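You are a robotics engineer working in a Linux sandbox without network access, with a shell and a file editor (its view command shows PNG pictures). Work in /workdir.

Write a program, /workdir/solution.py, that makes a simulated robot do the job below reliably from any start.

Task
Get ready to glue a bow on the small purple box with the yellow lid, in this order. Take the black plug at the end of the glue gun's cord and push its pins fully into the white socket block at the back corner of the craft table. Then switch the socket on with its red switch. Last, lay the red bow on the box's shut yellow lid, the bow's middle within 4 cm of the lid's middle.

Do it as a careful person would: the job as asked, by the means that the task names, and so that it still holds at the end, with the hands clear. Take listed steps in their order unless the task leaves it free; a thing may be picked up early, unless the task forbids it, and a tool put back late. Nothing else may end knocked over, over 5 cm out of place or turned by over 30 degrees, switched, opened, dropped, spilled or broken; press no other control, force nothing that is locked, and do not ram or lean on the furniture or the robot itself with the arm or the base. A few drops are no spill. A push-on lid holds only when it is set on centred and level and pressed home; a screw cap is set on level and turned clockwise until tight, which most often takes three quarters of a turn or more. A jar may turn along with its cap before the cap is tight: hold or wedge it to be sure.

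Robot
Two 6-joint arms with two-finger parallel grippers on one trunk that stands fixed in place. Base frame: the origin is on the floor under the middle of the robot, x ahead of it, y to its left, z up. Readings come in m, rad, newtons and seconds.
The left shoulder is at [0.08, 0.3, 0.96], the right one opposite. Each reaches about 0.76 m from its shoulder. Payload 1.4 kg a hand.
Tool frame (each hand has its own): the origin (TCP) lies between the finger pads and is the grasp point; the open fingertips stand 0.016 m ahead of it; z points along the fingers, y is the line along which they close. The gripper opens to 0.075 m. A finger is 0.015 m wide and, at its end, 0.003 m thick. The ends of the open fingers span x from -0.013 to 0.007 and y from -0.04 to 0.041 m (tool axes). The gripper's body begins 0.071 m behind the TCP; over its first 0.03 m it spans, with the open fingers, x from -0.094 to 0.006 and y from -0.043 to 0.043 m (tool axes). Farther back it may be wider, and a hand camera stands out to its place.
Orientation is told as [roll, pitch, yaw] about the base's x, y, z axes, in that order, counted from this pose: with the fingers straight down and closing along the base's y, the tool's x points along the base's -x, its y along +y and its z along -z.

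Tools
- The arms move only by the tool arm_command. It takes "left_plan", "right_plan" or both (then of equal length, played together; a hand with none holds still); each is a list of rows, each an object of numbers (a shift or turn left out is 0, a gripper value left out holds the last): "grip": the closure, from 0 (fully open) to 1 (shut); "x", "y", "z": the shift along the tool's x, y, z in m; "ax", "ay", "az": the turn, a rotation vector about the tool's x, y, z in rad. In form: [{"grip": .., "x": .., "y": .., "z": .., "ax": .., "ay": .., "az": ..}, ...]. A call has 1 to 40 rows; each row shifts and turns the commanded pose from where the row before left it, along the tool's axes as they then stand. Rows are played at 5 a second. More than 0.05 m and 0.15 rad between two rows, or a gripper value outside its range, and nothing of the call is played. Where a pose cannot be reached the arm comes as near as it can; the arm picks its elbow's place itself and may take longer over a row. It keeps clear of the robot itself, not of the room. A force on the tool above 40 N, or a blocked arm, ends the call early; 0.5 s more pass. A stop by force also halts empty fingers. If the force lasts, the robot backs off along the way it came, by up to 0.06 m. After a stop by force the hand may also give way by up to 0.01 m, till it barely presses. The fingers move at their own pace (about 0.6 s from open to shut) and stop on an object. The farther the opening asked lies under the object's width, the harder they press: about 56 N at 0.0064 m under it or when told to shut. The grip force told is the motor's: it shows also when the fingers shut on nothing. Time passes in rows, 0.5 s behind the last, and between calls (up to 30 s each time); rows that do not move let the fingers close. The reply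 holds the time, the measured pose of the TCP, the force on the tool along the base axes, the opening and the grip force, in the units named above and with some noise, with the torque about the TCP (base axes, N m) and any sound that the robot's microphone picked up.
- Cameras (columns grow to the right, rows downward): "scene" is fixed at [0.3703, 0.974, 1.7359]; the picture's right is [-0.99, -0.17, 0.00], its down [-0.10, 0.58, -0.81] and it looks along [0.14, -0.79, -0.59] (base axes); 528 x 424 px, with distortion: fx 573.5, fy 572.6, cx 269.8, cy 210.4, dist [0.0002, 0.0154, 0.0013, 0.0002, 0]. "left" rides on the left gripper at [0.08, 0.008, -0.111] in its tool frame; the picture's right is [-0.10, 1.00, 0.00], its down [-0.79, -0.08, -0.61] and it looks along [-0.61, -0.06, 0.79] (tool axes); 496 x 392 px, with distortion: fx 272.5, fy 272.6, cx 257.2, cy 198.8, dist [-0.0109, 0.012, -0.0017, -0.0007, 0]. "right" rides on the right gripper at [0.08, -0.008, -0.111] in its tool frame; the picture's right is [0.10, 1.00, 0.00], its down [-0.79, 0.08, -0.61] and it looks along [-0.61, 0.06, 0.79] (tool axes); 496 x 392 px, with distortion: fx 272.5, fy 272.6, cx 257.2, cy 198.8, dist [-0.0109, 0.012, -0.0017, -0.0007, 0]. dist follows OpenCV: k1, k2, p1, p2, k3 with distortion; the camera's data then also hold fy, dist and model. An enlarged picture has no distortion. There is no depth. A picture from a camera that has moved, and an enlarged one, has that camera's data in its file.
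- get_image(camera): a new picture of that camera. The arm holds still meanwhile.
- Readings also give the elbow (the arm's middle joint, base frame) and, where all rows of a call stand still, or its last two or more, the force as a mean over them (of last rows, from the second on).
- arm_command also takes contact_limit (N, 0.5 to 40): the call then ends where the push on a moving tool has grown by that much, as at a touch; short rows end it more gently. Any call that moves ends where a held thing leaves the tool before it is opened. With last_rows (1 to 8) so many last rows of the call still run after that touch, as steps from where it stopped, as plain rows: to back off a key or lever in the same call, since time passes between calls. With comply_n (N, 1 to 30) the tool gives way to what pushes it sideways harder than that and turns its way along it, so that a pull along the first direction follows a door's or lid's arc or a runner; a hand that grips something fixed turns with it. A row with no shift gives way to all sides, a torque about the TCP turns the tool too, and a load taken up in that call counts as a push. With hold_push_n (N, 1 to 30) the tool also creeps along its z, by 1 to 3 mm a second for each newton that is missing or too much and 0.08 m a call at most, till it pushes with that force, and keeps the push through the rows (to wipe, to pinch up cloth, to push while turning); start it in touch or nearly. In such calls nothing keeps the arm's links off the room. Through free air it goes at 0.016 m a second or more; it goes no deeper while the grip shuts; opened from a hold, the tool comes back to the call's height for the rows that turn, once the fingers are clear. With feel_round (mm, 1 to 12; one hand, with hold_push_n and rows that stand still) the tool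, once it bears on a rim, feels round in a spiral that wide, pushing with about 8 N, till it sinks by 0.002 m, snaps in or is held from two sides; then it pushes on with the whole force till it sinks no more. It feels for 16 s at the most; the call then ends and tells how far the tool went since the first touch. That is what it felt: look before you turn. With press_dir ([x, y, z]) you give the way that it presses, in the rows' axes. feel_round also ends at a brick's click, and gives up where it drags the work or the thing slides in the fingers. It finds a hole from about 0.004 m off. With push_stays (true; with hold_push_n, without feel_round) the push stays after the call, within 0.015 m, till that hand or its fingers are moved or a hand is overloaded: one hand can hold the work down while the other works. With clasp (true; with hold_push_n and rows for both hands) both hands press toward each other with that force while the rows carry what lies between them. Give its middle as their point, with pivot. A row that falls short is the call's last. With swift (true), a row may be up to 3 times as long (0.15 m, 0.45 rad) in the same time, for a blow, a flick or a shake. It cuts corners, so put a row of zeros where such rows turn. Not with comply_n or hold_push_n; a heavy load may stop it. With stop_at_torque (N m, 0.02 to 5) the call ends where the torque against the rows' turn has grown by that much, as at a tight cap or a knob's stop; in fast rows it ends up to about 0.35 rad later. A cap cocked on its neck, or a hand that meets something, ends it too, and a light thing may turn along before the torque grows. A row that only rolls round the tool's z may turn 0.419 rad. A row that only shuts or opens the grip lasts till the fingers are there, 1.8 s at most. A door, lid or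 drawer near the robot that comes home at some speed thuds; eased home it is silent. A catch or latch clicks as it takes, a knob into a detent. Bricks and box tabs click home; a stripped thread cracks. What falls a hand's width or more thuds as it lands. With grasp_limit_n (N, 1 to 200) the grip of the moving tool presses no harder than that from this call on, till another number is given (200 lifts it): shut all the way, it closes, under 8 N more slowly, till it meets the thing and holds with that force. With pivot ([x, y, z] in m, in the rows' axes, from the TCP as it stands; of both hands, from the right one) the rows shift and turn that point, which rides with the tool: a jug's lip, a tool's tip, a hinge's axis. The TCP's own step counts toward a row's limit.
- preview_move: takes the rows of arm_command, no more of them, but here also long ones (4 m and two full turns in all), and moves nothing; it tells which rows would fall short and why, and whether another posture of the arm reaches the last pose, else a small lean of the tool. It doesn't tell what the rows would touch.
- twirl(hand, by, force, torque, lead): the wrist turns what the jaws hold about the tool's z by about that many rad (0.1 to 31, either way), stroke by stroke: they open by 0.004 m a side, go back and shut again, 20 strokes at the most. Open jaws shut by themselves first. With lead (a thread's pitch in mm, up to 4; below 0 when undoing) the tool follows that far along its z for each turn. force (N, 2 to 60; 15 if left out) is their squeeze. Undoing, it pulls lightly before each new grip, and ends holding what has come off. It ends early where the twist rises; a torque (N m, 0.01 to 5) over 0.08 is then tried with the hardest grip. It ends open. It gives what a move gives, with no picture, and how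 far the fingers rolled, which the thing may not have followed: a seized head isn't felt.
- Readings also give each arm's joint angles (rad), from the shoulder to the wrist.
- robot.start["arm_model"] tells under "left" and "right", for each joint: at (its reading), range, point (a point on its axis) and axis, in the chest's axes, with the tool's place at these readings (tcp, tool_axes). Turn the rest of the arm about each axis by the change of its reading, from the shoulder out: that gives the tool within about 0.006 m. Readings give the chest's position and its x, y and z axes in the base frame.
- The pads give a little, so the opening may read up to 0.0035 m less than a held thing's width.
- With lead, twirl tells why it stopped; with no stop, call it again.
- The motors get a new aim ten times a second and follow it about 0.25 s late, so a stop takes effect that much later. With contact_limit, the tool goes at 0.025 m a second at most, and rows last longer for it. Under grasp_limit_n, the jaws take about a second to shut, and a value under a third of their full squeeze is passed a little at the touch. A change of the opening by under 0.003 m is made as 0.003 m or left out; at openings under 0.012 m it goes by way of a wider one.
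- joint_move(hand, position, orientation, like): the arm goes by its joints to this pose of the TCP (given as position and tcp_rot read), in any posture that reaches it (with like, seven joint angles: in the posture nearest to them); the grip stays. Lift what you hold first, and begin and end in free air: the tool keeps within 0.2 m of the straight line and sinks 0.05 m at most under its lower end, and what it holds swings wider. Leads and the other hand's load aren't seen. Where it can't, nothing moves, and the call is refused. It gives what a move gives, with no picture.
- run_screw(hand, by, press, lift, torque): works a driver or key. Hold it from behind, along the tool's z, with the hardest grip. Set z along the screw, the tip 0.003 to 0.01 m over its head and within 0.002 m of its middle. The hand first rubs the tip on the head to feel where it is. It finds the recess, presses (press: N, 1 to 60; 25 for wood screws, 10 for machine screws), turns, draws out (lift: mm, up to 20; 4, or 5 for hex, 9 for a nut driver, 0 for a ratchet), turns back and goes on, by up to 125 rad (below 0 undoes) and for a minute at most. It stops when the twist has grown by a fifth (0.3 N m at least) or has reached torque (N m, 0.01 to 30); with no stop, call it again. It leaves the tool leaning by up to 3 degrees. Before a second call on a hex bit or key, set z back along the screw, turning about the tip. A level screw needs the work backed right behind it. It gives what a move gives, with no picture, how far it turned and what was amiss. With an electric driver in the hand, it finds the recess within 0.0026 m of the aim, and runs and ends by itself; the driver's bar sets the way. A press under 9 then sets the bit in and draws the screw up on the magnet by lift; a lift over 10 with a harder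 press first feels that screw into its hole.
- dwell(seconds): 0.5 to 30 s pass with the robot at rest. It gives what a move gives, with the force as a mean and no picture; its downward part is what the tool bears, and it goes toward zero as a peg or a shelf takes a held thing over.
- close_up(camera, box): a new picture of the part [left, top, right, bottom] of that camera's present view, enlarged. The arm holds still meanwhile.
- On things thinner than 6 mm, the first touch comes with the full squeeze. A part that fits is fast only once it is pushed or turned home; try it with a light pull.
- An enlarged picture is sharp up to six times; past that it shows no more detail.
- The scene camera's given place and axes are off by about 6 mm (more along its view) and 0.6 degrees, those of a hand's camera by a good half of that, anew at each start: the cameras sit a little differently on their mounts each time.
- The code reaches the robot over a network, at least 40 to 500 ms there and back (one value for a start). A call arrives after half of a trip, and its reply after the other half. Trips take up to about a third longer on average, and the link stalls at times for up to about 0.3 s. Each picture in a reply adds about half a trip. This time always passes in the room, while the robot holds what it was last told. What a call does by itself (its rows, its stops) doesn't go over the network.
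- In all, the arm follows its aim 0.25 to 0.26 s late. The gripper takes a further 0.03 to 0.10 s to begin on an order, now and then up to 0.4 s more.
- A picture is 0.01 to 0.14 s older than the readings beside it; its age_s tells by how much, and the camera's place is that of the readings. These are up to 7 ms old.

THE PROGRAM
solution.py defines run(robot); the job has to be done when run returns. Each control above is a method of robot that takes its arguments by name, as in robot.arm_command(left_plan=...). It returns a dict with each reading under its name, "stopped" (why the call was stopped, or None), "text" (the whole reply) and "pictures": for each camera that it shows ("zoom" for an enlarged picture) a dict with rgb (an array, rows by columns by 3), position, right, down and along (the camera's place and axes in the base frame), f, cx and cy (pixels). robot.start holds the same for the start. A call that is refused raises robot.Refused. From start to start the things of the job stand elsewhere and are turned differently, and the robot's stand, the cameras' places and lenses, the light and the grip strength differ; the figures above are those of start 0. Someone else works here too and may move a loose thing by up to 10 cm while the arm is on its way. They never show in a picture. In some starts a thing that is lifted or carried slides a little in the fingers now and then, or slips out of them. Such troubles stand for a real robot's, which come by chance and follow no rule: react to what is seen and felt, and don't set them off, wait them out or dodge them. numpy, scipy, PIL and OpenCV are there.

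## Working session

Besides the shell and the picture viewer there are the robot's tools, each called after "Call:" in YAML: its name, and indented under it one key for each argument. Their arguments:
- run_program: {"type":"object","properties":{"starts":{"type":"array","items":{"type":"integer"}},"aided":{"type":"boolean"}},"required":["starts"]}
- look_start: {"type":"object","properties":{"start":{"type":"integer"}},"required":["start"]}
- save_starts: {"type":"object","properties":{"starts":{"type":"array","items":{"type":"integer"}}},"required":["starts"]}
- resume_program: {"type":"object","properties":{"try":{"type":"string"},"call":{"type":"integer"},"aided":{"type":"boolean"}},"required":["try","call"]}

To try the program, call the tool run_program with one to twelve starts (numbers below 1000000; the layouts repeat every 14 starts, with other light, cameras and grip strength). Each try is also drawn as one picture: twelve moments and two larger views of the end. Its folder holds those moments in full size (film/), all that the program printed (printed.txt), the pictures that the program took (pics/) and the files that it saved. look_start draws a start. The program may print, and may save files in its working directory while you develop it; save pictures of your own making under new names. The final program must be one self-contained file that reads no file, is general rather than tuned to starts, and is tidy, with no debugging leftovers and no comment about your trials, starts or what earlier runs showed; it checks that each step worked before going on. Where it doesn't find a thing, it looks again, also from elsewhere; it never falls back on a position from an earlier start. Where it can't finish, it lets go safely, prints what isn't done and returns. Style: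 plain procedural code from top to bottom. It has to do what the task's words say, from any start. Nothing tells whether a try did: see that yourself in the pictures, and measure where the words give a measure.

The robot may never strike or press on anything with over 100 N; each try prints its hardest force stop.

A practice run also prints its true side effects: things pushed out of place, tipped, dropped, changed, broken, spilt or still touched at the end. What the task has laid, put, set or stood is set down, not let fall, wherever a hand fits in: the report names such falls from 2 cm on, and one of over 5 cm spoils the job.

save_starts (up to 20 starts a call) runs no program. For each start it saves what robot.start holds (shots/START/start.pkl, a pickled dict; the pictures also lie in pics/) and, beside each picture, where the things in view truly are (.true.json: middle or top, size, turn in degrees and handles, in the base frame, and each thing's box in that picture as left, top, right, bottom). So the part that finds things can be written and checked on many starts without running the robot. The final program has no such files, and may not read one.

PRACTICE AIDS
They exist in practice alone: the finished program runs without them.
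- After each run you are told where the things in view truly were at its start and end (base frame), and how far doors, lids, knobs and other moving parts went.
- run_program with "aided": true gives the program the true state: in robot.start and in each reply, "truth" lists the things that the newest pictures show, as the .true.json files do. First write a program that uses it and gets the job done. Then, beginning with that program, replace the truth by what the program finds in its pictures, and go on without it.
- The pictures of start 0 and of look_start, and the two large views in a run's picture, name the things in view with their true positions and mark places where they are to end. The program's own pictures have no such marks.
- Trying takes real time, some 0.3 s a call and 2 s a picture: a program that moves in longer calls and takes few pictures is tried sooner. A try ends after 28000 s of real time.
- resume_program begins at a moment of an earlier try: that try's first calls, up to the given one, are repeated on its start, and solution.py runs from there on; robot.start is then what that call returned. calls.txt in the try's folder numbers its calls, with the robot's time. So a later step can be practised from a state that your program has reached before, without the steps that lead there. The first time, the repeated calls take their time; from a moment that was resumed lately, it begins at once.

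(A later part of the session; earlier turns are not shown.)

```bash
cd /workdir && cat src/00_head.py src/10_arms.py src/20_pics.py
```

```text
"""Plug in the glue gun, switch the socket on, and lay the red bow on the yellow lid.

The left hand does the plug and the switch, the right hand the bow. The readings
of a hand are some degrees and millimetres off, so every fine step is steered by
the hand's own camera, against things of known shape.
"""
import cv2
import numpy as np
from scipy.ndimage import map_coordinates
from scipy.optimize import least_squares
from scipy.spatial.transform import Rotation

# Furniture and things (m).
CHEST_Z, TABLE_Z, FACE_Z, LID_Z, SHELF_Z = 0.82, 0.76, 0.802, 0.951, 1.26
SHELF_EDGE, CHEST_EDGE = -0.04, -0.13           # x and y from the socket's middle
BLOCK_AT, BLOCK_HALF = np.array([0, -0.026]), np.array([0.042, 0.068])
RING_RADIUS, HOLE_RADIUS, PIN_OFFSET = 0.02475, 0.003, 0.0095
ROCKER_AT = np.array([0, -0.068, 0])            # from the socket's middle; +x is its ON end
ROCKER_LENGTH = 0.036
PLUG_HALF, PLUG_ROUND = np.array([0.01965, 0.01765, 0.01165]), 0.006
PIN_TIPS = np.array([0, 0, -0.031])             # plug axes: the cord leaves along -x, the pins point along -z
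PIN_RADIUS, SLEEVE_RADIUS, SLEEVE_END = 0.0024, 0.0053, -0.032
LID_HALF, LID_THICKNESS = np.array([0.1, 0.07]), 0.006
BOW_HEIGHT = 0.007                              # of the middle of its loops
BOW_Z = CHEST_Z + BOW_HEIGHT

# The arms.
JOINTS = [0, 1, 3, 4, 5, 6]
STIFFNESS = np.array([80.0, 80, 80, 10, 10, 10])            # N m per rad that a joint lags its aim
FRICTION = np.array([3.0, 17, 11, 9, 5, 5]) / 1000          # lag at which a joint begins to move (rad)
FINGERS_DOWN = np.diag([-1.0, 1, -1])
FULL_OPENING = 0.075
CARRYING_Z = {'left': 0.915, 'right': 1.02}
FINGERTIP = np.array([0.002, 0, 0.016])                     # tool axes
WRIST, WRIST_RADIUS = np.array([-0.055, 0, -0.24]), 0.085
BODY_BALLS = [(0.09, 0, -0.118, 0.025), (-0.045, 0, -0.14, 0.04), (-0.07, 0, -0.21, 0.06),  # places and radii
              *[(x, y, -0.093, 0.008) for x in (0, -0.044, -0.088) for y in (0.036, -0.036)]]
FINGER_BALLS = [(-0.003, 0, 0.008, 0.005), (-0.035, 0.006, -0.025, 0.008), (0, 0.006, -0.025, 0.008),
                *[(x, 0.019, -0.06, 0.008) for x in (0, -0.044, -0.088)]]                   # y from the pad
UP = np.array([0.0, 0, 1])

state = {}      # the robot, its latest readings and the cameras' data
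arms = {}       # for each hand: its model, its aim, and the correction of its readings
heard = []      # what the microphone has picked up


class GiveUp(Exception):
    """A step could not be done."""


def unit(v):
    return v / np.linalg.norm(v, axis=-1, keepdims=True)


def turn(vector):
    return Rotation.from_rotvec(vector).as_matrix()


def turn_vector(matrix):
    return Rotation.from_matrix(matrix).as_rotvec()


def about_z(degrees):
    return turn([0, 0, np.radians(degrees)])


def about_y(degrees):
    return turn([0, np.radians(degrees), 0])


def heading(v):
    return np.degrees(np.arctan2(v[1], v[0]))


def leaning(azimuth, lean):
    """Tool axes with the fingers leaning from straight down toward an azimuth (degrees)."""
    return about_z(azimuth) @ about_y(-lean) @ FINGERS_DOWN


# ---------------------------------------------------------------- arms

def call(name, **arguments):
    reply = getattr(state['robot'], name)(**arguments)
    state.update(reply)
    heard.extend(line for line in reply['text'].splitlines() if line.startswith('heard'))
    return reply


def set_up(robot):
    state.update(robot.start, robot=robot, cameras=robot.start['pictures'], shelf_x=0.5)
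    chest = np.array(robot.start['chest position'])
    for hand in ('left', 'right'):
        model = robot.start['arm_model'][hand]
        limits = np.array(model['range'])[JOINTS] + [0.04, -0.04]
        limits[2, 0] = 0.45                     # the elbow stays bent
        p, R = read_pose(hand)
        t, axes = camera_pose(robot.start['pictures'][hand])
        arms[hand] = dict(at=np.array(model['at'])[JOINTS], limits=limits,
                          points=np.array(model['point'])[JOINTS] + chest,
                          axes=unit(np.array(model['axis'])[JOINTS]),
                          tcp=np.array(model['tcp']) + chest,
                          tool=Rotation.from_matrix(np.array(model['tool_axes']).T).as_matrix(),
                          lens=R.T @ (t - p), lens_axes=axes @ R,
                          turn=np.eye(3), shift=np.zeros(3), aim_known=False)
        arms[hand]['aim'] = joints(hand)


def read_pose(hand):
    R = Rotation.from_euler('xyz', state[hand + '_tcp_rot']).as_matrix() @ FINGERS_DOWN
    return np.array(state[hand + '_position']), R


def pose(hand):
    """The tool's pose, with what the camera has shown of the readings' error put right."""
    p, R = read_pose(hand)
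    return p + arms[hand]['shift'], arms[hand]['turn'] @ R


def forward(hand, q):
    """The pose read at these joint angles, and its Jacobian."""
    arm = arms[hand]
    R, t, points, axes = np.eye(3), np.zeros(3), [], []
    for point, axis, step in zip(arm['points'], arm['axes'], turn(arm['axes'] * (q - arm['at'])[:, None])):
        points.append(R @ point + t)
        axes.append(R @ axis)
        t, R = R @ (point - step @ point) + t, R @ step
    p = R @ arm['tcp'] + t
    return p, R @ arm['tool'], np.vstack([np.cross(axes, p - np.array(points)).T, np.transpose(axes)])


def inverse(hand, p, R, q):
    """Joint angles, from q on, that come nearest to reading this pose, and whether they get there."""
    low, high = arms[hand]['limits'].T
    for _ in range(40):
        here, axes, J = forward(hand, q)
        error = np.r_[p - here, turn_vector(R @ axes.T)]
        miss = np.linalg.norm(error)
        if miss < 1e-5:
            break
        J[3:], error[3:] = 0.2 * J[3:], 0.2 * error[3:]
        step = np.linalg.solve(J.T @ J + 1e-5 * np.eye(6), J.T @ error)
        J[:, ((q <= low) & (step < 0)) | ((q >= high) & (step > 0))] = 0
        step = np.linalg.solve(J.T @ J + 1e-5 * np.eye(6), J.T @ error)
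        q = np.clip(q + step / max(1, np.abs(step).max() / 0.3), low, high)
        if np.abs(step).max() < 1e-6:
            break
    return q, miss < 0.001


def joints(hand):
    """The joint angles now, finer than their own readings."""
    q = np.array(state[hand + '_joint angles'])[JOINTS]
    p, R = read_pose(hand)
    here, axes, J = forward(hand, q)
    return q + np.linalg.solve(J.T @ J + 1e-5 * np.eye(6), J.T @ np.r_[p - here, turn_vector(R @ axes.T)])


def solve(hand, p, R, q):
    return inverse(hand, p - arms[hand]['shift'], arms[hand]['turn'].T @ R, q)


def under_shelf(p, R):
    """Whether the wrist would come too near the shelf at this pose."""
    wrist = p + R @ WRIST
    return np.hypot(max(state['shelf_x'] - wrist[0], 0), max(SHELF_Z - wrist[2], 0)) < WRIST_RADIUS


def hand_balls(p, R, opening):
    """The middles and radii of balls that make up a hand at this pose."""
    balls = np.array(BODY_BALLS + [(x, side * (y + opening / 2), z, radius)
                                   for x, y, z, radius in FINGER_BALLS for side in (1, -1)])
    return p + balls[:, :3] @ R.T, balls[:, 3]


def room(hand, p, R):
    """How far the joints are from their limits at this pose (rad); negative out of reach."""
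    q, reached = solve(hand, p, R, np.array([0, 0.7, 1.4, 0.6, 1.57, 0]))
    low, high = arms[hand]['limits'].T
    return np.minimum(q - low, high - q).min() if reached and not under_shelf(p, R) else -1.0


def rows_between(hand, start, end):
    """The rows that take the aim from one set of joint angles to another."""
    (p, R, _), (there, axes, _) = forward(hand, start), forward(hand, end)
    values = np.r_[R.T @ (there - p), turn_vector(R.T @ axes)]
    if np.linalg.norm(values[:3]) < 0.046 and np.linalg.norm(values[3:]) < 0.135:
        return [dict(zip(('x', 'y', 'z', 'ax', 'ay', 'az'), values.tolist()))]
    middle = (start + end) / 2
    return rows_between(hand, start, middle) + rows_between(hand, middle, end)


def send(hand, aims, **options):
    """Play a list of joint aims, a row each or more. Returns why it stopped, or None."""
    arm = arms[hand]
    rows = [row for start, end in zip([arm['aim']] + aims, aims) for row in rows_between(hand, start, end)]
    for first in range(0, len(rows), 40):
        stopped = call('arm_command', **{hand + '_plan': rows[first:first + 40]}, **options)['stopped']
        if stopped:
            trace('stop', hand, stopped)  #D
            arm.update(aim=joints(hand), aim_known=False)
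            return stopped
    arm['aim'] = aims[-1]
    return None


def renew_aim(hand):
    """Rows are relative, so after a stop the aim is set anew by one absolute move (in free air)."""
    arm = arms[hand]
    if not arm['aim_known']:
        p, R, _ = forward(hand, arm['aim'])
        try:
            call('joint_move', hand=hand, position=p.tolist(),
                 orientation=Rotation.from_matrix(R @ FINGERS_DOWN).as_euler('xyz').tolist())
            arm['aim_known'] = not state['stopped']
        except state['robot'].Refused as refusal:
            print('the aim was not renewed:', refusal)


def travel(hand, p, R, pace=0.03, **options):
    """Go straight to a pose, leading each joint by its friction. Returns why it stopped, or None."""
    here, axes = pose(hand)
    swing = turn_vector(R @ axes.T)
    count = int(max(np.linalg.norm(p - here), 0.3 * np.linalg.norm(swing)) / pace) + 1
    q = joints(hand)
    lead, aims = np.clip(arms[hand]['aim'] - q, -FRICTION, FRICTION), []
    for s in np.arange(1, count + 1) / count:
        last, q = q, solve(hand, here + s * (p - here), turn(s * swing) @ axes, q)[0]
        lead = np.clip(lead + q - last, -FRICTION, FRICTION)
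        aims.append(q + lead)
    return send(hand, aims + aims[-1:], **options)


def nudge(hand, shift, swing=(0, 0, 0)):
    """Move the aim a little, with no more joint travel than is needed."""
    arm = arms[hand]
    weights = 1 / np.array([0.001] * 3 + [0.008] * 3)
    J = forward(hand, joints(hand))[2] * weights[:, None]
    step = np.linalg.solve(J.T @ J + np.eye(6) / 0.03 ** 2, J.T @ (np.r_[shift, swing] * weights))
    return send(hand, [arm['aim'] + step] * 2)


def press(hand, newtons):
    """Press straight down for a moment and let up again.

    The joints are soft, the wrist most of all, so each is aimed past its place
    by just the torque that it has to bear; else the tool would skate forward.
    """
    q = joints(hand)
    load = -forward(hand, q)[2][2] * newtons / STIFFNESS
    ramp = np.linspace(0, 1, 4 + newtons // 10)
    return send(hand, [q + s * load for s in np.r_[ramp[1:], 1, 1, ramp[-2::-1], 0]])


def touch_down(hand, p, lowest):
    """Lower the tool toward p in small steps till it meets something. False if it sinks to lowest under p.

    The aim has to go some centimetres on, or the joints' friction would pass for a touch.
    """
    heights, sounds = [pose(hand)[0][2]], len(heard)
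    while heights[-1] > p[2] - lowest and len(heights) < 30:
        if nudge(hand, np.r_[0.3 * (p - pose(hand)[0])[:2], -0.004]) or len(heard) > sounds:
            return True
        heights.append(pose(hand)[0][2])
        if len(heights) > 6 and heights[-7] - heights[-1] < 0.003:
            trace('down', (np.array(heights) - p[2]) * 1000)  #D
            nudge(hand, 0.016 * UP)
            return True
    return False


def back_off(hand, distance):
    """Draw the fingers up and back from what they stand round."""
    p, R = pose(hand)
    travel(hand, p + distance * unit(UP - R[:, 2]), R, pace=0.015)
    renew_aim(hand)


def grip(hand, opening, **options):
    call('arm_command', **{hand + '_plan': [{'grip': 1 - opening / FULL_OPENING}]}, **options)
    if state['stopped']:
        arms[hand].update(aim=joints(hand), aim_known=False)
    return state[hand + '_finger_gap']


def aloft(p, R, z):
    """The pose at height z or more over this one, leaning as far as the shelf makes needful."""
    p = np.r_[p[:2], max(p[2], z)]
    for _ in range(30):
        if under_shelf(p, R):
            R = about_y(-2) @ R
    return p, R


def rise(hand, z):
    p, R = pose(hand)
    return travel(hand, *aloft(p, R, z)) if p[2] < z - 0.01 else None


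def cross_over(hand, p, R, z):
    """Go to a pose by way of a height that is clear of the things between."""
    stopped = rise(hand, z) or travel(hand, *aloft(p, R, z))
    if not stopped:
        renew_aim(hand)
    return stopped or (travel(hand, p, R) if p[2] < z - 0.002 else None)


def take_hold(hand, **options):
    """Shut the fingers on a thing, and note where it came from."""
    arms[hand]['origin'] = read_pose(hand)
    grip(hand, 0, **options)


def holds(hand):
    return state[hand + '_finger_force'] > 5 and state[hand + '_finger_gap'] > 0.004


def let_go(hand):
    """Open the fingers, if they are shut, and draw them clear."""
    if state[hand + '_finger_gap'] < 0.042:
        grip(hand, state[hand + '_finger_gap'] + 0.025)
    back_off(hand, 0.06)


def set_down(hand, p, R):
    """Carry what the hand holds to a pose of the tool and lower it till it rests."""
    if holds(hand):
        cross_over(hand, p + 0.025 * UP, R, CARRYING_Z[hand])
    if holds(hand):
        touch_down(hand, p, 0.03)


def put_back(hand):
    """Set what the hand holds down where it came from, and let go."""
    if holds(hand):
        p, R = arms[hand]['origin']
        set_down(hand, p + arms[hand]['shift'], arms[hand]['turn'] @ R)
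    let_go(hand)


def park(hand):
    rise(hand, min(pose(hand)[0][2] + 0.06, 1.0))
    cross_over(hand, np.array([0.33, 0.36 if hand == 'left' else -0.36, 1.07]), leaning(0, 25), 1.0)


# ---------------------------------------------------------------- pictures

def camera_pose(picture):
    """A camera's place, and its right, down and along axes as rows."""
    axes = np.array([picture['right'], picture['down'], picture['along']], float)
    return np.array(picture['position'], float), Rotation.from_matrix(axes).as_matrix()


def make_view(picture, camera):
    """A picture without distortion, with its camera's corrected pose (and the tool's, for a hand)."""
    rgb, f, c = picture['rgb'], picture['f'], np.array([picture['cx'], picture['cy']])
    if picture.get('dist') is not None:
        given = np.array([[f, 0, c[0]], [0, picture['fy'], c[1]], [0, 0, 1]])
        plain = np.array([[f, 0, c[0]], [0, f, c[1]], [0, 0, 1]])
        maps = cv2.initUndistortRectifyMap(given, np.array(picture['dist'], float), None, plain,
                                           rgb.shape[1::-1], cv2.CV_32FC1)
        rgb = cv2.remap(rgb, *maps, cv2.INTER_LINEAR, borderMode=cv2.BORDER_REPLICATE)
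    t, R = camera_pose(picture)
    if camera in arms:
        arm = arms[camera]
        lens = R.T @ arm['lens_axes'] @ arm['lens']
        t, R = t - lens + arm['shift'] + arm['turn'] @ lens, R @ arm['turn'].T
    return dict(rgb=cv2.GaussianBlur(rgb.astype(np.float32), (0, 0), 0.7), R=R, t=t, f=f, c=c, camera=camera)


def tool_of(view):
    arm = arms[view['camera']]
    R = view['R'].T @ arm['lens_axes']
    return view['t'] - R @ arm['lens'], R


def moved(view, x):
    """The view with its camera turned by x[:3] and shifted by x[3:6]."""
    return dict(view, R=view['R'] @ turn(x[:3]).T, t=view['t'] + x[3:6])


def correct_readings(view, better):
    """Take over a better pose of a hand's camera as the correction of that hand's readings."""
    arm = arms[view['camera']]
    arm['turn'] = turn(turn_vector(better['R'].T @ view['R'] @ arm['turn']))
    arm['shift'] = arm['shift'] + tool_of(better)[0] - tool_of(view)[0]


def project(view, points):
    d = (points - view['t']) @ view['R'].T
    return view['c'] + view['f'] * d[..., :2] / np.maximum(d[..., 2:], 1e-3)


def on_level(view, pixels, z):
    """Where the rays through these pixels meet a level plane."""
    rays = np.concatenate([(pixels - view['c']) / view['f'], np.ones(pixels.shape[:-1] + (1,))], -1) @ view['R']
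    return view['t'] + rays * (z - view['t'][2]) / np.minimum(rays[..., 2:], -1e-3)


def sample(image, pixels):
    if image.ndim == 3:
        return np.stack([sample(image[..., k], pixels) for k in range(3)], -1)
    return map_coordinates(image, [pixels[..., 1], pixels[..., 0]], order=1, mode='nearest')


def in_picture(view, pixels):
    return np.all((pixels > 2) & (pixels < np.array(view['rgb'].shape[1::-1]) - 3), axis=-1)


def whole_view(camera):
    return make_view(call('get_image', camera=camera)['pictures'][camera], camera)


def close_view(camera, point, radius):
    """An enlarged picture of what lies within a radius of a point."""
    lens = make_view(dict(state['cameras'][camera], dist=None), camera)
    if camera in arms:
        p, R = pose(camera)
        lens.update(t=p + R @ arms[camera]['lens'], R=arms[camera]['lens_axes'] @ R.T)
    size = np.array(lens['rgb'].shape[1::-1])
    depth = max((point - lens['t']) @ lens['R'][2], 0.01)
    half = size * np.clip(radius * lens['f'] / depth / size[1], 1 / 12, 0.49)
    middle = np.clip(project(lens, point), half, size - half)
    box = [int(v) for v in np.r_[middle - half, middle + half]]
    return make_view(call('close_up', camera=camera, box=box)['pictures']['zoom'], camera)


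def look_pose(hand, point, distance, swing=0):
    """A tool pose from which the hand's camera sees a point clear of the fingers, as steeply as can be reached."""
    arm = arms[hand]
    azimuth = heading(point - arm['points'][0]) + swing
    sight = arm['lens'] + distance * unit(np.array([0, -0.33, 1])) @ arm['lens_axes']
    for lean in range(27, 60, 4):
        R = leaning(azimuth, lean)
        if room(hand, point - R @ sight, R) > 0.05:
            break
    return point - R @ sight, R


def colour_mask(view, name):
    r, g, b = np.moveaxis(view['rgb'] / white_of(view), -1, 0)
    if name == 'red':
        return (r > 1.9 * g) & (r > 1.7 * b) & (g < 1.45 * b) & (r > 0.22)
    if name == 'yellow':
        return (g > 2 * b) & (g > 0.68 * r) & (r > 0.95 * g) & (r > 0.22)
    return np.maximum(np.maximum(r, g), b) < 0.42


def white_of(view):
    """The colour of the room's white surfaces in this picture."""
    pixels = view['rgb'][::4, ::4].reshape(-1, 3)
    pale = pixels[(pixels.min(1) > 0.65 * pixels.max(1)) & (pixels.min(1) > 70)]
    return np.median(pale, 0) if len(pale) > 100 else np.full(3, 140.0)


def blobs(view, mask, z, area, cell=0.002, join=0.0, thin=0.0):
    """The patches of a mask as they lie on a level plane, within area = (x0, x1, y0, y1).

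    Gaps narrower than join are closed, and parts narrower than thin are left out.
    """
    x, y = np.meshgrid(np.arange(*area[:2], cell), np.arange(*area[2:], cell), indexing='ij')
    grid = np.stack([x, y, np.full_like(x, z)], -1)
    pixels = project(view, grid)
    plan = ((sample(mask.astype(np.float32), pixels) > 0.5) & in_picture(view, pixels)).astype(np.uint8)
    for operation, width in ((cv2.MORPH_CLOSE, join), (cv2.MORPH_OPEN, thin)):
        if width:
            disc = cv2.getStructuringElement(cv2.MORPH_ELLIPSE, (int(width / cell) | 1,) * 2)
            plan = cv2.morphologyEx(plan, operation, disc)
    count, labels, stats, _ = cv2.connectedComponentsWithStats(plan)
    found = []
    for i in range(1, count):
        if stats[i, cv2.CC_STAT_AREA] >= 8:
            points = grid[labels == i]
            spread, directions = np.linalg.eigh(np.cov(points[:, :2].T))
            width, length = np.sqrt(12 * np.maximum(spread, 0))
            found.append(dict(at=points.mean(0), area=len(points) * cell ** 2, length=length, width=width,
                              heading=heading(directions[:, 1]), points=points))
    return found


def around(point, radius):
    return point[0] - radius, point[0] + radius, point[1] - radius, point[1] + radius


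def search(hand, spots, recognise, what):
    """Look with the scene camera, then with the hand's from several places, till a thing is recognised."""
    for spot in [None] + spots + [None]:
        if spot is not None:
            cross_over(hand, *look_pose(hand, np.array(spot), 0.36), 1.0)
        found = recognise(whole_view('scene' if spot is None else hand))
        if found is not None:
            return found
    raise GiveUp(what + ' was not found')
```

```bash
cd /workdir && cat src/30_socket.py src/40_plug.py
```

```text
# ---------------------------------------------------------------- the socket
# A socket is a dict: 'at' is the middle of its face, 'axes' has x toward ON and y along the holes.

def see_holes(view, near, radius):
    """The socket, known by two dark holes in line with the red rocker; None if they don't show."""
    grey = view['rgb'].mean(2)
    ground = cv2.medianBlur(grey.astype(np.uint8), 31)
    area = around(near, radius)
    holes = [b['at'] for b in blobs(view, grey < 0.65 * ground, FACE_Z, area, 0.0005)
             if b['width'] > 0.003 and b['length'] < 0.011]
    rockers = [b['at'] for b in blobs(view, colour_mask(view, 'red'), FACE_Z + 0.007, area) if b['area'] > 2e-4]
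    for one in holes:
        for other in holes:
            span, middle = one - other, (one + other) / 2
            rocker = middle + span * ROCKER_AT[1] / (2 * PIN_OFFSET)
            if 0.015 < np.linalg.norm(span) < 0.025 and any(np.linalg.norm(r - rocker) < 0.02 for r in rockers):
                return dict(at=middle, axes=about_z(heading(span) - 90), holes=np.array([one, other]))
    return None


def recognise_socket(view):
    for blob in blobs(view, colour_mask(view, 'red'), FACE_Z + 0.007, (0.3, 0.85, 0.05, 0.7)):
        if 1.5e-4 < blob['area'] < 2.5e-3:
            socket = see_holes(close_view(view['camera'], blob['at'], 0.11), blob['at'], 0.13)
            if socket is not None:
                return socket
    return None


def fit_socket(view, socket, x, slack):
    """The view with its camera moved (from x on) so that the ring and the holes fall on their pictures.

    slack is how far the camera may be turned from its reading (rad). None if the ring doesn't show.
    """
    grey, white = view['rgb'].mean(2), white_of(view).mean()
    angles = np.radians(np.r_[np.arange(0, 360, 4), np.arange(0, 720, 24)])
    is_ring = np.arange(len(angles)) < 90
    outward = np.c_[np.cos(angles), np.sin(angles), 0 * angles]
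    side = np.where(is_ring, 0, np.where(angles < 6.28, 1, -1))
    centres = socket['at'] + side[:, None] * PIN_OFFSET * socket['axes'][:, 1]
    radii = np.where(is_ring, RING_RADIUS, HOLE_RADIUS)
    index = np.arange(len(angles))

    for reach in (0.008, 0.003, 0.0012, 0.0007):
        steps = np.linspace(-1, 1, 81) * np.where(is_ring, reach, min(reach, 0.0015))[:, None]

        def pixels_at(offset):
            return project(moved(view, x), centres[:, None] + outward[:, None] * (radii[:, None] + steps + offset)[..., None])

        pixels = pixels_at(0)
        inner, outer = sample(grey, pixels_at(-0.0012)), sample(grey, pixels_at(0.0012))
        line = np.minimum(inner, outer) - sample(grey, pixels) - np.abs(inner - outer) / 2
        rim = sample(grey, pixels_at(0.0003)) - sample(grey, pixels_at(-0.0003))
        strength = np.where(is_ring[:, None], line * (inner > 0.5 * white), rim * (inner < 0.6 * outer) * (reach < 0.004))
        best = strength.argmax(1)
        seen = pixels[index, best]
        good = (strength[index, best] > 0.035 * white) & in_picture(view, seen)
        if (good & is_ring).sum() < 25:
            return None

        def misfit(x):
            trial = moved(view, x)
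            edge = centres + unit(on_level(trial, seen, FACE_Z) - centres) * radii[:, None]
            along = unit(project(trial, edge + 0.01 * np.cross(UP, edge - centres)) - project(trial, edge))
            off = project(trial, edge) - seen
            return (off[:, 0] * along[:, 1] - off[:, 1] * along[:, 0])[good]

        x = robust_fit(misfit, x, [slack] * 3 + [0.02] * 3, max(0.4, 400 * reach))
    error = np.abs(misfit(x))[is_ring[good]]
    trace('ring', (error < 0.7).sum(), good[90:].sum(), np.degrees(x[:3]), x[3:] * 1000)  #D
    return moved(view, x) if (error < 0.7).sum() >= 28 else None


def robust_fit(misfit, x, slack, scale):
    """Least squares that makes light of misfits over scale (px); x is held near zero within slack."""
    def residuals(step):
        error = misfit(x + step) / scale
        return np.r_[np.sign(error) * np.sqrt(np.log1p(error ** 2)) * 0.6, (x + step) / slack]
    return x + least_squares(residuals, 0 * x, x_scale=slack, max_nfev=25).x


def sight_socket(socket, fresh=False):
    """Look at the socket with the left hand and correct its readings by it. Returns the view, or None.

    With fresh, the socket's place is taken anew from the picture too.
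    """
    view = close_view('left', socket['at'] + socket['axes'] @ ROCKER_AT / 3, 0.09)
    seen = see_holes(view, socket['at'], 0.14)
    if seen is None:
        return None
    if fresh:
        socket.update(at=seen['at'], axes=seen['axes'])
    holes = socket['at'] + np.outer([PIN_OFFSET, -PIN_OFFSET], socket['axes'][:, 1])
    pixels = project(view, seen['holes'])
    x = least_squares(lambda x: np.r_[(project(moved(view, x), holes) - pixels).ravel(), x[:3] / 0.05, x[3:] / 0.02],
                      np.zeros(6)).x
    better = fit_socket(view, socket, x, 0.08)
    if better is None:
        return None
    correct_readings(view, better)
    if fresh:
        drift = arms['left']['shift'] * [1, 1, 0]
        socket['at'], better['t'] = socket['at'] - drift, better['t'] - drift
        arms['left']['shift'] -= drift
    socket['correction'] = {key: arms['left'][key].copy() for key in ('turn', 'shift')}
    return better


def find_socket():
    socket = search('left', [(0.62, 0.35, FACE_Z), (0.55, 0.25, FACE_Z), (0.6, 0.48, FACE_Z)],
                    recognise_socket, 'the socket')
    for distance, swing in ((0.22, 0), (0.26, 15), (0.2, -15), (0.3, 0)):
        state['shelf_x'] = socket['at'][0] + SHELF_EDGE
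        cross_over('left', *look_pose('left', socket['at'], distance, swing), 0.97)
        if sight_socket(socket, fresh=True) is not None:
            trace('socket', socket['at'], heading(socket['axes'][:, 0]), np.degrees(turn_vector(arms['left']['turn'])), arms['left']['shift'], truth('table socket'))  #D
            return socket
    raise GiveUp('the socket could not be measured')


# ---------------------------------------------------------------- seeing the plug
# A plug is a pair: the middle of its body, and its axes.

BODY_POINTS = 100
ROD_PARTS = np.array([[(0, PIN_OFFSET, -0.0205), (PIN_RADIUS, PIN_RADIUS, 0.0105)],     # middles and half sizes
                      [(0, -PIN_OFFSET, -0.0205), (PIN_RADIUS, PIN_RADIUS, 0.0105)],
                      [(-0.026, 0, 0.002), (0.012, SLEEVE_RADIUS, SLEEVE_RADIUS)]])


def outline(view, plug, at, half, radius, count):
    """Points on the silhouette of a rounded box of the plug (plug axes), with their normals in the picture."""
    centre, axes = plug
    eye = axes.T @ (view['t'] - centre) - at
    sight = -unit(eye)
    across = unit(np.cross(sight, [0.3, 0.5, 0.81]))
    angles = np.linspace(0, 2 * np.pi, 241)[:, None]
    normals = ring = np.cos(angles) * across + np.sin(angles) * np.cross(sight, across)
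    for _ in range(5):
        sine = np.minimum((np.abs(normals) @ (half - radius) + radius) / np.linalg.norm(eye), 0.9)[:, None]
        normals = ring * np.sqrt(1 - sine ** 2) - sight * sine
    points = at + np.sign(normals) * (half - radius) + radius * normals
    way = np.r_[0, np.cumsum(np.linalg.norm(np.diff(project(view, centre + points @ axes.T), axis=0), axis=1))]
    stops = (np.arange(count) + 0.5) * way[-1] / count
    points, normals = (np.stack([np.interp(stops, way, v[:, k]) for k in range(3)], 1) for v in (points, normals))
    return points, unit((normals @ axes.T @ view['R'].T)[:, :2])


def plug_edges(view, plug, reach):
    """The outlines of the body, pins and sleeve, and how strong an edge the picture has along their normals."""
    centre, axes = plug
    points, normals = outline(view, plug, np.zeros(3), PLUG_HALF, PLUG_ROUND, BODY_POINTS)
    body = project(view, centre + points @ axes.T).astype(np.float32)
    for at, half in ROD_PARTS:
        rod, facing = outline(view, plug, at, half, half.min(), 30)
        free = [cv2.pointPolygonTest(body, tuple(u), True) < -4 for u in project(view, centre + rod @ axes.T).tolist()]
        free &= rod[:, 0] > SLEEVE_END
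        points, normals = np.vstack([points, rod[free]]), np.vstack([normals, facing[free]])
    pixels = project(view, centre + points @ axes.T)
    scale = view['f'] / ((centre - view['t']) @ view['R'][2])
    steps = np.arange(-int(2 * reach * scale) - 5, int(2 * reach * scale) + 6) / 2
    colours = sample(view['rgb'], pixels[:, None] + steps[:, None] * normals[:, None]) / white_of(view)
    inner, outer = colours[:, :-6], colours[:, 6:]
    like_metal = np.minimum(inner, outer).mean(2) > 0.35
    like_black = np.where(outer.mean(2) > inner.mean(2), 1, 0.4) * (inner.min(2) < 0.85)
    on_pin = (np.arange(len(points)) >= BODY_POINTS) & (points[:, 0] > -0.01)
    strength = np.sqrt(((outer - inner) ** 2).mean(2)) * np.where(on_pin[:, None], like_metal, like_black)
    return points, normals, pixels, steps[3:-3], strength * in_picture(view, pixels)[:, None]


def shift_plug(view, plug, reach):
    """Where, up to reach across the view and a little nearer or farther, the body's outline meets most edges."""
    centre, axes = plug
    depth = (centre - view['t']) @ view['R'][2]
    grid = np.arange(-reach, reach + 1e-6, 0.0005) * view['f'] / depth
    shifts = np.stack(np.meshgrid(grid, grid), -1).reshape(-1, 2)
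    places = []
    for nearer in (0.92, 0.96, 1, 1.04, 1.08):
        trial = view['t'] + (centre - view['t']) * nearer
        _, normals, _, steps, strength = plug_edges(view, (trial, axes), 1.6 * reach)
        votes = cv2.blur(np.minimum(strength[:BODY_POINTS], 0.15), (7, 1))
        columns = np.clip(((shifts @ normals[:BODY_POINTS].T - steps[0]) * 2 + 0.5).astype(int), 0, len(steps) - 1)
        score = votes[np.arange(BODY_POINTS), columns].sum(1)
        places.append((score.max(), trial + shifts[score.argmax()] @ view['R'][:2] * depth * nearer / view['f']))
    return max(places, key=lambda place: place[0])[1]


def settle_plug(view, plug, slack):
    """Draw the outline onto the edges near it. Returns the plug, the share of the body's outline that fits, and a merit.

    The body alone looks much the same in several poses, so the merit counts the pins' tips and the sleeve too.
    """
    (centre, axes), x = plug, np.zeros(6)
    scale = view['f'] / ((centre - view['t']) @ view['R'][2])
    for near in (0.0025, 0.0015, 0.001, 0.0005, 0.0004)[int(max(slack) < 0.15):]:
        points, normals, pixels, steps, strength = plug_edges(view, (centre + x[:3], axes @ turn(x[3:])), near)
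        peak = np.clip(strength.argmax(1), 1, len(steps) - 2)
        before, top, after = (strength[np.arange(len(peak)), peak + k] for k in (-1, 0, 1))
        good = (top > 0.035) & (top >= before) & (top >= after)
        offset = steps[peak] + (before - after) / np.minimum(4 * (before - 2 * top + after), -1e-9)
        seen = pixels + offset[:, None] * normals

        def misfit(x):
            return ((project(view, centre + x[:3] + points @ (axes @ turn(x[3:])).T) - seen) * normals).sum(1) * good

        x = robust_fit(misfit, x, np.r_[[0.01] * 3, slack], max(0.5, 0.4 * near * scale))
    fits = good & (np.abs(misfit(x)) < 1)
    marks = fits[(points[:, 2] < PIN_TIPS[2] + 0.004) | (points[:, 0] < -PLUG_HALF[0] - 0.001)]
    share = fits[:BODY_POINTS].mean()
    return (centre + x[:3], axes @ turn(x[3:])), share, share + 0.03 * (marks - 0.4).sum()


def fit_plug(view, guesses, reach, slack):
    """Fit the plug to a close view from guesses up to reach off. Returns the best, and the share of it that fits.

    slack is how far it may be turned from a guess about its own axes (rad).
    """
    fits = [settle_plug(view, (shift_plug(view, guess, reach), guess[1]), slack) for guess in guesses]
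    return max(fits, key=lambda fit: fit[2])[:2]


def shape_guesses(view, near, floor, pitch):
    """The poses, resting on a floor at this pitch, in which the plug's shape best covers what is dark."""
    level = floor - (about_y(pitch) @ PIN_TIPS)[2]
    near = on_level(view, project(view, near), level)
    scale = view['f'] / ((near - view['t']) @ view['R'][2])
    shrink = min(1, 1200 / scale)
    size = int(0.04 * scale * shrink)
    dark = np.pad(cv2.resize(colour_mask(view, 'black').astype(np.float32), None, fx=shrink, fy=shrink,
                             interpolation=cv2.INTER_AREA), size)
    covers, poses = [], []
    for yaw in range(0, 360, 10):
        axes, shape = about_z(yaw) @ about_y(pitch), np.zeros((2 * size + 1,) * 2, np.uint8)
        for at, half in ((np.zeros(3), PLUG_HALF), ROD_PARTS[-1]):
            polygon = project(view, near + outline(view, (near, axes), at, half, 0.005, 24)[0] @ axes.T)
            cv2.fillPoly(shape, [np.int32(((polygon - project(view, near)) * shrink + size) * 16)], 1, shift=4)
        border = cv2.dilate(shape, np.ones((int(0.006 * scale * shrink) | 1,) * 2)) - shape
        _, cover, _, pixel = cv2.minMaxLoc(cv2.matchTemplate(dark, np.float32(shape - 1.0 * border), cv2.TM_CCORR))
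        covers.append(cover / shape.sum())
        poses.append((on_level(view, (np.array(pixel) + 0.5) / shrink - 0.5, level), axes))
    peaks = (covers >= np.roll(covers, 1)) & (covers >= np.roll(covers, -1)) & (np.array(covers) > 0.6)
    return [poses[i] for i in np.argsort(covers)[::-1] if peaks[i]][:4]


def see_plug(view, near, socket):
    """The plug's pose from a close view: on its pins, or tipped onto either end. None if it doesn't show."""
    floor = ground(near, socket)
    for pitches, least in (((0,), 0.82), ((0, 45, -42), 0.68)):
        guesses = [guess for pitch in pitches for guess in shape_guesses(view, near, floor, pitch)]
        if guesses:
            (centre, axes), share = fit_plug(view, guesses, 0.004, [0.08, 0.12, 0.2])
            trace('see_plug', len(guesses), share, centre, heading(axes[:, 1]) - 180, -np.degrees(np.arcsin(axes[2, 0])), truth('glue gun plug'))  #D
            if share > least and abs(centre[2] - floor - 0.03) < 0.045:
                return centre, axes
    return None


def ground(points, socket):
    """The height of what lies under these points: the chest, the socket block or the table."""
    offsets = ((points - socket['at']) @ socket['axes'])[..., :2]
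    on_block = np.all(np.abs(offsets - BLOCK_AT) < BLOCK_HALF, axis=-1)
    return np.where(offsets[..., 1] < CHEST_EDGE, CHEST_Z, np.where(on_block, FACE_Z, TABLE_Z))


def recognise_plug(view, socket):
    dark = colour_mask(view, 'black')
    for floor in (CHEST_Z, TABLE_Z, FACE_Z):
        found = [b for b in blobs(view, dark, floor + 0.028, (0.15, 0.8, -0.25, 0.6), join=0.004, thin=0.018)
                 if 6e-4 < b['area'] < 4.5e-3 and ground(b['at'], socket) == floor]
        for blob in sorted(found, key=lambda b: abs(b['area'] - 1.9e-3))[:3]:
            plug = see_plug(close_view(view['camera'], blob['at'], 0.055), blob['at'], socket)
            if plug is not None:
                return plug
    return None
```

```bash
cd /workdir && cat src/50_plugin.py src/60_switch.py
```

```text
# ---------------------------------------------------------------- plugging in

GRASP_AT = np.array([-0.005, 0, 0.008])     # the TCP in the plug's axes: the fingertips stay above its underside


def find_plug(socket, attempt):
    """Find the plug, and measure it from close above with the left hand."""
    def recognise(view):
        return recognise_plug(view, socket)

    spots = [socket['at'] + socket['axes'] @ [x, y, 0] for x, y in ((-0.18, -0.27), (-0.12, -0.05), (-0.1, -0.32),
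                                                                    (-0.25, -0.38), (-0.26, -0.1))]
    for swing in np.roll([0, 20, -20, 10], -attempt):
        near = search('left', spots, recognise, 'the plug')[0]
        cross_over('left', *look_pose('left', near, 0.21, swing), 0.97)
        plug = see_plug(close_view('left', near, 0.065), near, socket) or recognise(whole_view('left'))
        if plug is not None:
            return plug
    raise GiveUp('the plug could not be measured')


def grasp_pose(plug, lean):
    """The tool's pose round a plug whose x points away from the hand."""
    return plug[0] + plug[1] @ GRASP_AT, plug[1] @ leaning(0, lean)


def over_socket(socket, lean, height):
    """The tool's pose with the plug, held at this lean, upright at a height over the holes."""
    return grasp_pose((socket['at'] + height * UP - PIN_TIPS, socket['axes']), lean)


def margin(p, R, socket):
    """How far the left arm's joints are from their limits at this pose; negative if the hand would meet the ground."""
    balls, radii = hand_balls(p, R, FULL_OPENING)
    return room('left', p, R) if R[2, 2] < -0.5 and np.all(balls[:, 2] - radii > ground(balls, socket)) else -1.0


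def turned(plug, degrees):
    return plug[0], plug[1] @ about_z(degrees)


def direct_grasp(plug, socket, least):
    """The best grasp that also serves at the socket: the side that the hand comes from (0 or 180), and its lean."""
    options = []
    for lean in range(36, 54, 3):
        at_socket = room('left', *over_socket(socket, lean, 0.03))
        for side, liking in ((0, 0.15), (180, 0)):
            at_plug = margin(*grasp_pose(turned(plug, side), lean), socket)
            if at_plug > least and at_socket > 0.3:
                options.append((min(at_plug, 0.4) + 2 * min(at_socket, 0.45) + liking - 0.02 * lean, side, lean))
    return max(options)[1:] if options else None


def passing_grasp(plug, socket, home):
    """A grasp with which the plug can be set down at home, turned so as to have a direct grasp there.

    Returns the side, the lean and the tool's pose at home.
    """
    place = home + (plug[0][2] - ground(plug[0], socket)) * UP
    for least in (0.4, 0.2, 0.08):
        for yaw in sorted(range(-120, 121, 20), key=abs):
            ends, options = (plug, (place, about_z(yaw) @ plug[1])), []
            if direct_grasp(ends[1], socket, least) is not None:
                for side in (0, 180):
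                    for lean in range(-30, 100, 10):
                        poses = [grasp_pose(turned(end, side), lean) for end in ends]
                        options.append((min(margin(*end, socket) for end in poses), side, lean, poses[1]))
            if options and max(options)[0] > least:
                return max(options)[1:]
    raise GiveUp('no grasp of the plug can be reached')


def grasp_plug(plug, lean):
    """Bring the open fingers round the plug under the camera's eye and shut them. Returns the plug in tool axes."""
    def short_of_plug(back):
        p, R = grasp_pose(plug, lean)
        return p + back * unit(UP - R[:, 2]), R

    grip('left', FULL_OPENING)
    p, R = short_of_plug(0.07)
    cross_over('left', p, R, max(p[2] + 0.03, CARRYING_Z['left']))
    back, reach = 0.07, 0.02
    for _ in range(9):
        view = close_view('left', plug[0], 0.03 + reach)
        plug, share = fit_plug(view, [plug], reach, [0.04, 0.04, 0.06])
        p, R = grasp_pose(plug, lean)
        error = p - pose('left')[0]
        trace('grasp', back, share, error * 1000, np.degrees(turn_vector(R @ pose('left')[1].T)), plug[0], truth('glue gun plug'))  #D
        if share < 0.45:
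            return None
        if np.all(np.abs(error @ plug[1]) < [0.003, 0.002, 0.002]):
            break
        if back:
            back, reach = max(back - 0.035, 0), 0.01
            travel('left', *short_of_plug(back), pace=0.012)
        else:
            nudge('left', 0.8 * error)
    p, R = tool_of(view)
    take_hold('left')
    trace('gap', state['left_finger_gap'], state['left_finger_force'])  #D
    return (R.T @ (plug[0] - p) * [1, 0, 1], leaning(0, lean).T) if holds_plug() else None


def holds_plug():
    return 0.031 < state['left_finger_gap'] < 0.039


def held_plug(view, held, anew):
    """Measure the plug between the fingers (with anew, wherever it may have slid). Returns it in tool axes, or None."""
    p, R = tool_of(view)
    square = about_y(np.degrees(np.arctan2(held[1][0, 2], held[1][2, 2]))) @ np.diag([1.0, np.sign(held[1][1, 1]), 1])
    guesses = [(p + R @ held[0], R @ square @ about_y(pitch)) for pitch in (range(-18, 19, 6) if anew else [0])]
    (centre, axes), share = fit_plug(view, guesses, 0.01 if anew else 0.003, [0.012, 0.08, 0.012])
    trace('held', share, R.T @ (centre - p) * 1000, np.degrees(turn_vector(square.T @ R.T @ axes)), np.degrees(np.arctan2(held[1][0, 2], held[1][2, 2])))  #D
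    return (R.T @ (centre - p), R.T @ axes) if share > 0.55 else None


def plug_over_socket(socket, held, anew=False):
    """One look at the held plug and the socket.

    Returns the plug in tool axes and its pin tips from the holes, or twice None if it has slid out of sight.
    """
    p, R = pose('left')
    centre = p + R @ held[0]
    view = close_view('left', (centre + socket['at']) / 2, 0.028 + 0.4 * (centre[2] - FACE_Z))
    better = fit_socket(view, socket, np.zeros(6), 0.015)
    if better is not None:
        correct_readings(view, better)
        view = better
    held = held_plug(view, held, anew) or (None if anew else held_plug(view, held, True))
    if held is None or not holds_plug():
        return None, None
    p, R = tool_of(view)
    tips = socket['axes'].T @ (p + R @ (held[0] + held[1] @ PIN_TIPS) - socket['at'])
    trace('tips', tips * 1000, np.degrees(turn_vector(R @ held[1] @ socket['axes'].T)), 'true', true_tips(), 'lag', (arms['left']['aim'] - joints('left')) * 1000)  #D
    return held, tips


def upright_pose(socket, held, tips):
    R = socket['axes'] @ held[1].T
    return socket['at'] + socket['axes'] @ tips - R @ (held[0] + held[1] @ PIN_TIPS), R


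def carry_plug(socket, lean):
    """Bring the held plug over the socket, coming in from the front. Returns whether it got there."""
    p, R = over_socket(socket, lean, 0.06)
    front = np.r_[(p + socket['axes'] @ [-0.11, -0.05, 0])[:2], CARRYING_Z['left']]
    stopped = rise('left', CARRYING_Z['left']) or travel('left', front, R)
    arms['left'].update({key: value.copy() for key, value in socket['correction'].items()})
    return not (stopped or travel('left', p, R)) and holds_plug()


def lower_pins(socket, held, aim):
    """From just above, set the pins down at aim (from the holes) and work them in. Returns whether they went in."""
    steps_on_face, pressed = 0, False
    for _ in range(26):
        held, tips = plug_over_socket(socket, held)
        if held is None:
            return False
        off = np.linalg.norm(tips[:2])
        if tips[2] < -0.006 and off < 0.004 and pressed:
            return True
        if steps_on_face > 7 or steps_on_face and off > 0.009:
            return False
        pressed = tips[2] < -0.003 and off < 0.004 and not pressed
        if pressed:
            press('left', 16)
            continue
        error = aim - tips[:2]
        swing = 0.5 * turn_vector(socket['axes'] @ (pose('left')[1] @ held[1]).T)
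        if tips[2] > 0.002:
            ready = abs(error[0]) < 0.002 and abs(error[1]) < 0.0008
            step = [0.6 * error[0], 0.6 * error[1], -0.005 if tips[2] > 0.011 else -0.003 * (ready or tips[2] > 0.007)]
        else:
            step, swing = [-tips[0] * (0.3 if tips[0] < 0 else 1), 0.6 * error[1], -0.0025], 0 * swing
            steps_on_face += 1
        if nudge('left', socket['axes'] @ step, swing):
            return False
    return False


def enter_holes(socket, held):
    """Bring the pins into the holes. Returns whether they went in.

    They are set down a little short of the holes, since the hand slides forward as it bears down.
    """
    for aim in np.array([(-1.5, 0), (-3, 0), (-1.5, 0), (-2, 1), (-2, -1), (-5, 0), (0, 0), (-2, 0)]) / 1000:
        held, tips = plug_over_socket(socket, held, anew=True)
        if held is None:
            return False
        p, R = upright_pose(socket, held, np.r_[aim, 0.022])
        if margin(p - 0.03 * UP, R, socket) < 0.1 or np.linalg.norm(held[0]) > 0.02:
            return False
        if travel('left', p, R, pace=0.01):
            return False
        if lower_pins(socket, held, aim):
            return True
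        p, R = pose('left')
        travel('left', p + 0.02 * UP, R, pace=0.01)
        renew_aim('left')
    return False


def snapped():
    return any('snap' in sound for sound in heard)


def pointing(socket):
    """Tool axes for work at the socket, with the fingers as steep as can be reached there."""
    leans = [lean for lean in range(33, 54, 3) if room('left', *over_socket(socket, lean, 0.03)) > 0.4]
    return socket['axes'] @ leaning(0, min(leans, default=54))


def poke(socket, point, newtons):
    """Press on a point with the shut fingertips."""
    R = pointing(socket)
    p = point - R @ FINGERTIP
    grip('left', 0)
    travel('left', p + 0.035 * UP, R, pace=0.015)
    travel('left', p + 0.014 * UP, R, pace=0.007)
    sounds = len(heard)
    if touch_down('left', p, 0.018) and len(heard) == sounds:
        trace('poke', (pose('left')[0] - p) * 1000)  #D
        press('left', newtons)
    travel('left', pose('left')[0] + 0.03 * UP, R, pace=0.015)
    renew_aim('left')


def plug_stands_out(socket):
    """How far the plug stands out of the socket, seen from close by; None if its pins are not in the holes."""
    travel('left', socket['at'] + 0.08 * UP - 0.005 * socket['axes'][:, 0], pointing(socket), pace=0.015)
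    view = close_view('left', socket['at'] + 0.015 * UP, 0.05)
    better = fit_socket(view, socket, np.zeros(6), 0.015)
    if better is not None:
        correct_readings(view, better)
        view = better
    guesses = [turned((socket['at'] + 0.018 * UP, socket['axes']), side) for side in (0, 180)]
    (centre, axes), share = fit_plug(view, guesses, 0.012, [0.02, 0.05, 0.02])
    sight = centre - view['t']
    offset = view['t'] + sight * ((socket['at'] - view['t'])[:2] @ sight[:2]) / (sight[:2] @ sight[:2]) - socket['at']
    trace('in socket', share, offset * 1000, (centre - socket['at']) * 1000, truth('glue gun plug'))  #D
    if share < 0.5 or np.linalg.norm(offset[:2]) > 0.003 or np.linalg.norm((centre - socket['at'])[:2]) > 0.01:
        return None
    return offset[2] - PLUG_HALF[2] if offset[2] < 0.028 else None


def seat_plug(socket):
    """See that the plug is home, pressing on its top while it isn't. False if it doesn't stand in the holes."""
    for newtons in (36, 39, 42, 46, None):
        gap = plug_stands_out(socket)
        if gap is None:
            return False
        if gap < (0.003 if snapped() else 0.001):
            return True
        if newtons is not None:
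            poke(socket, socket['at'] + (gap + 2 * PLUG_HALF[2]) * UP - 0.002 * socket['axes'][:, 0], newtons)
    raise GiveUp('the plug does not go home')


def plug_in(socket):
    """Plug in. A plug that lies awkwardly, or has slid in the fingers, is set down and taken anew."""
    home = None
    for attempt in range(8):
        heard.clear()
        plug = find_plug(socket, attempt)
        if home is None:
            home = np.r_[plug[0][:2], ground(plug[0], socket)]
        grasp = direct_grasp(plug, socket, 0.05)
        side, lean, goal = (*grasp, None) if grasp else passing_grasp(plug, socket, home)
        trace('choice', side, lean, goal and (goal[0], heading(goal[1][:, 1]) - 90))  #D
        held = grasp_plug(turned(plug, side), lean)
        if held is not None and goal is not None:
            set_down('left', *goal)
            let_go('left')
        elif held is not None and carry_plug(socket, lean) and enter_holes(socket, held):
            for newtons in (35, 38):
                if holds_plug() and not snapped():
                    press('left', newtons)
                    trace('pressed', newtons, snapped())  #D
            let_go('left')
            if seat_plug(socket):
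                return
        else:
            put_back('left')
    raise GiveUp('the plug got away too often')


# ---------------------------------------------------------------- the switch

def see_rocker(socket):
    """Look at the rocker. Returns where its middle lies, and whether it is on.

    Its far end is raised when it is off, so its picture then reaches farther over the socket's face.
    """
    rocker, axes = socket['at'] + socket['axes'] @ ROCKER_AT, socket['axes']
    travel('left', rocker + 0.075 * UP, pointing(socket), pace=0.015)
    view = close_view('left', rocker, 0.045)
    found = [b['points'] for b in blobs(view, colour_mask(view, 'red'), FACE_Z, around(rocker, 0.05), 0.0005)
             if b['area'] > 2e-5]
    if not found:
        return rocker, False
    (near, right, _), (far, left, _) = np.percentile((np.vstack(found) - rocker) @ axes, [0.5, 99.5], axis=0)
    eye = (view['t'] - rocker) @ axes
    raised = eye[2] * (far - near - ROCKER_LENGTH) / (far - eye[0])
    trace('rocker', np.array([near, far, right, left]) * 1000, 'raised', raised * 1000, truth('socket switch'))  #D
    ahead = np.clip(near + ROCKER_LENGTH / 2, -0.007, 0.007)
    return rocker + axes @ [ahead, (left + right) / 2, 0], raised < 0.0025


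def switch_on(socket):
    heard.clear()
    rocker, _ = see_rocker(socket)
    for attempt, (ahead, newtons) in enumerate(((0.014, 8), (0.018, 12), (0.011, 14), (0.021, 14), (0.014, 20))):
        poke(socket, rocker + socket['axes'] @ [ahead, 0, 0.006], newtons)
        rocker, on = see_rocker(socket)
        if on and (attempt > 1 or any('click' in sound for sound in heard)):
            return
    raise GiveUp('the switch does not go over')
```

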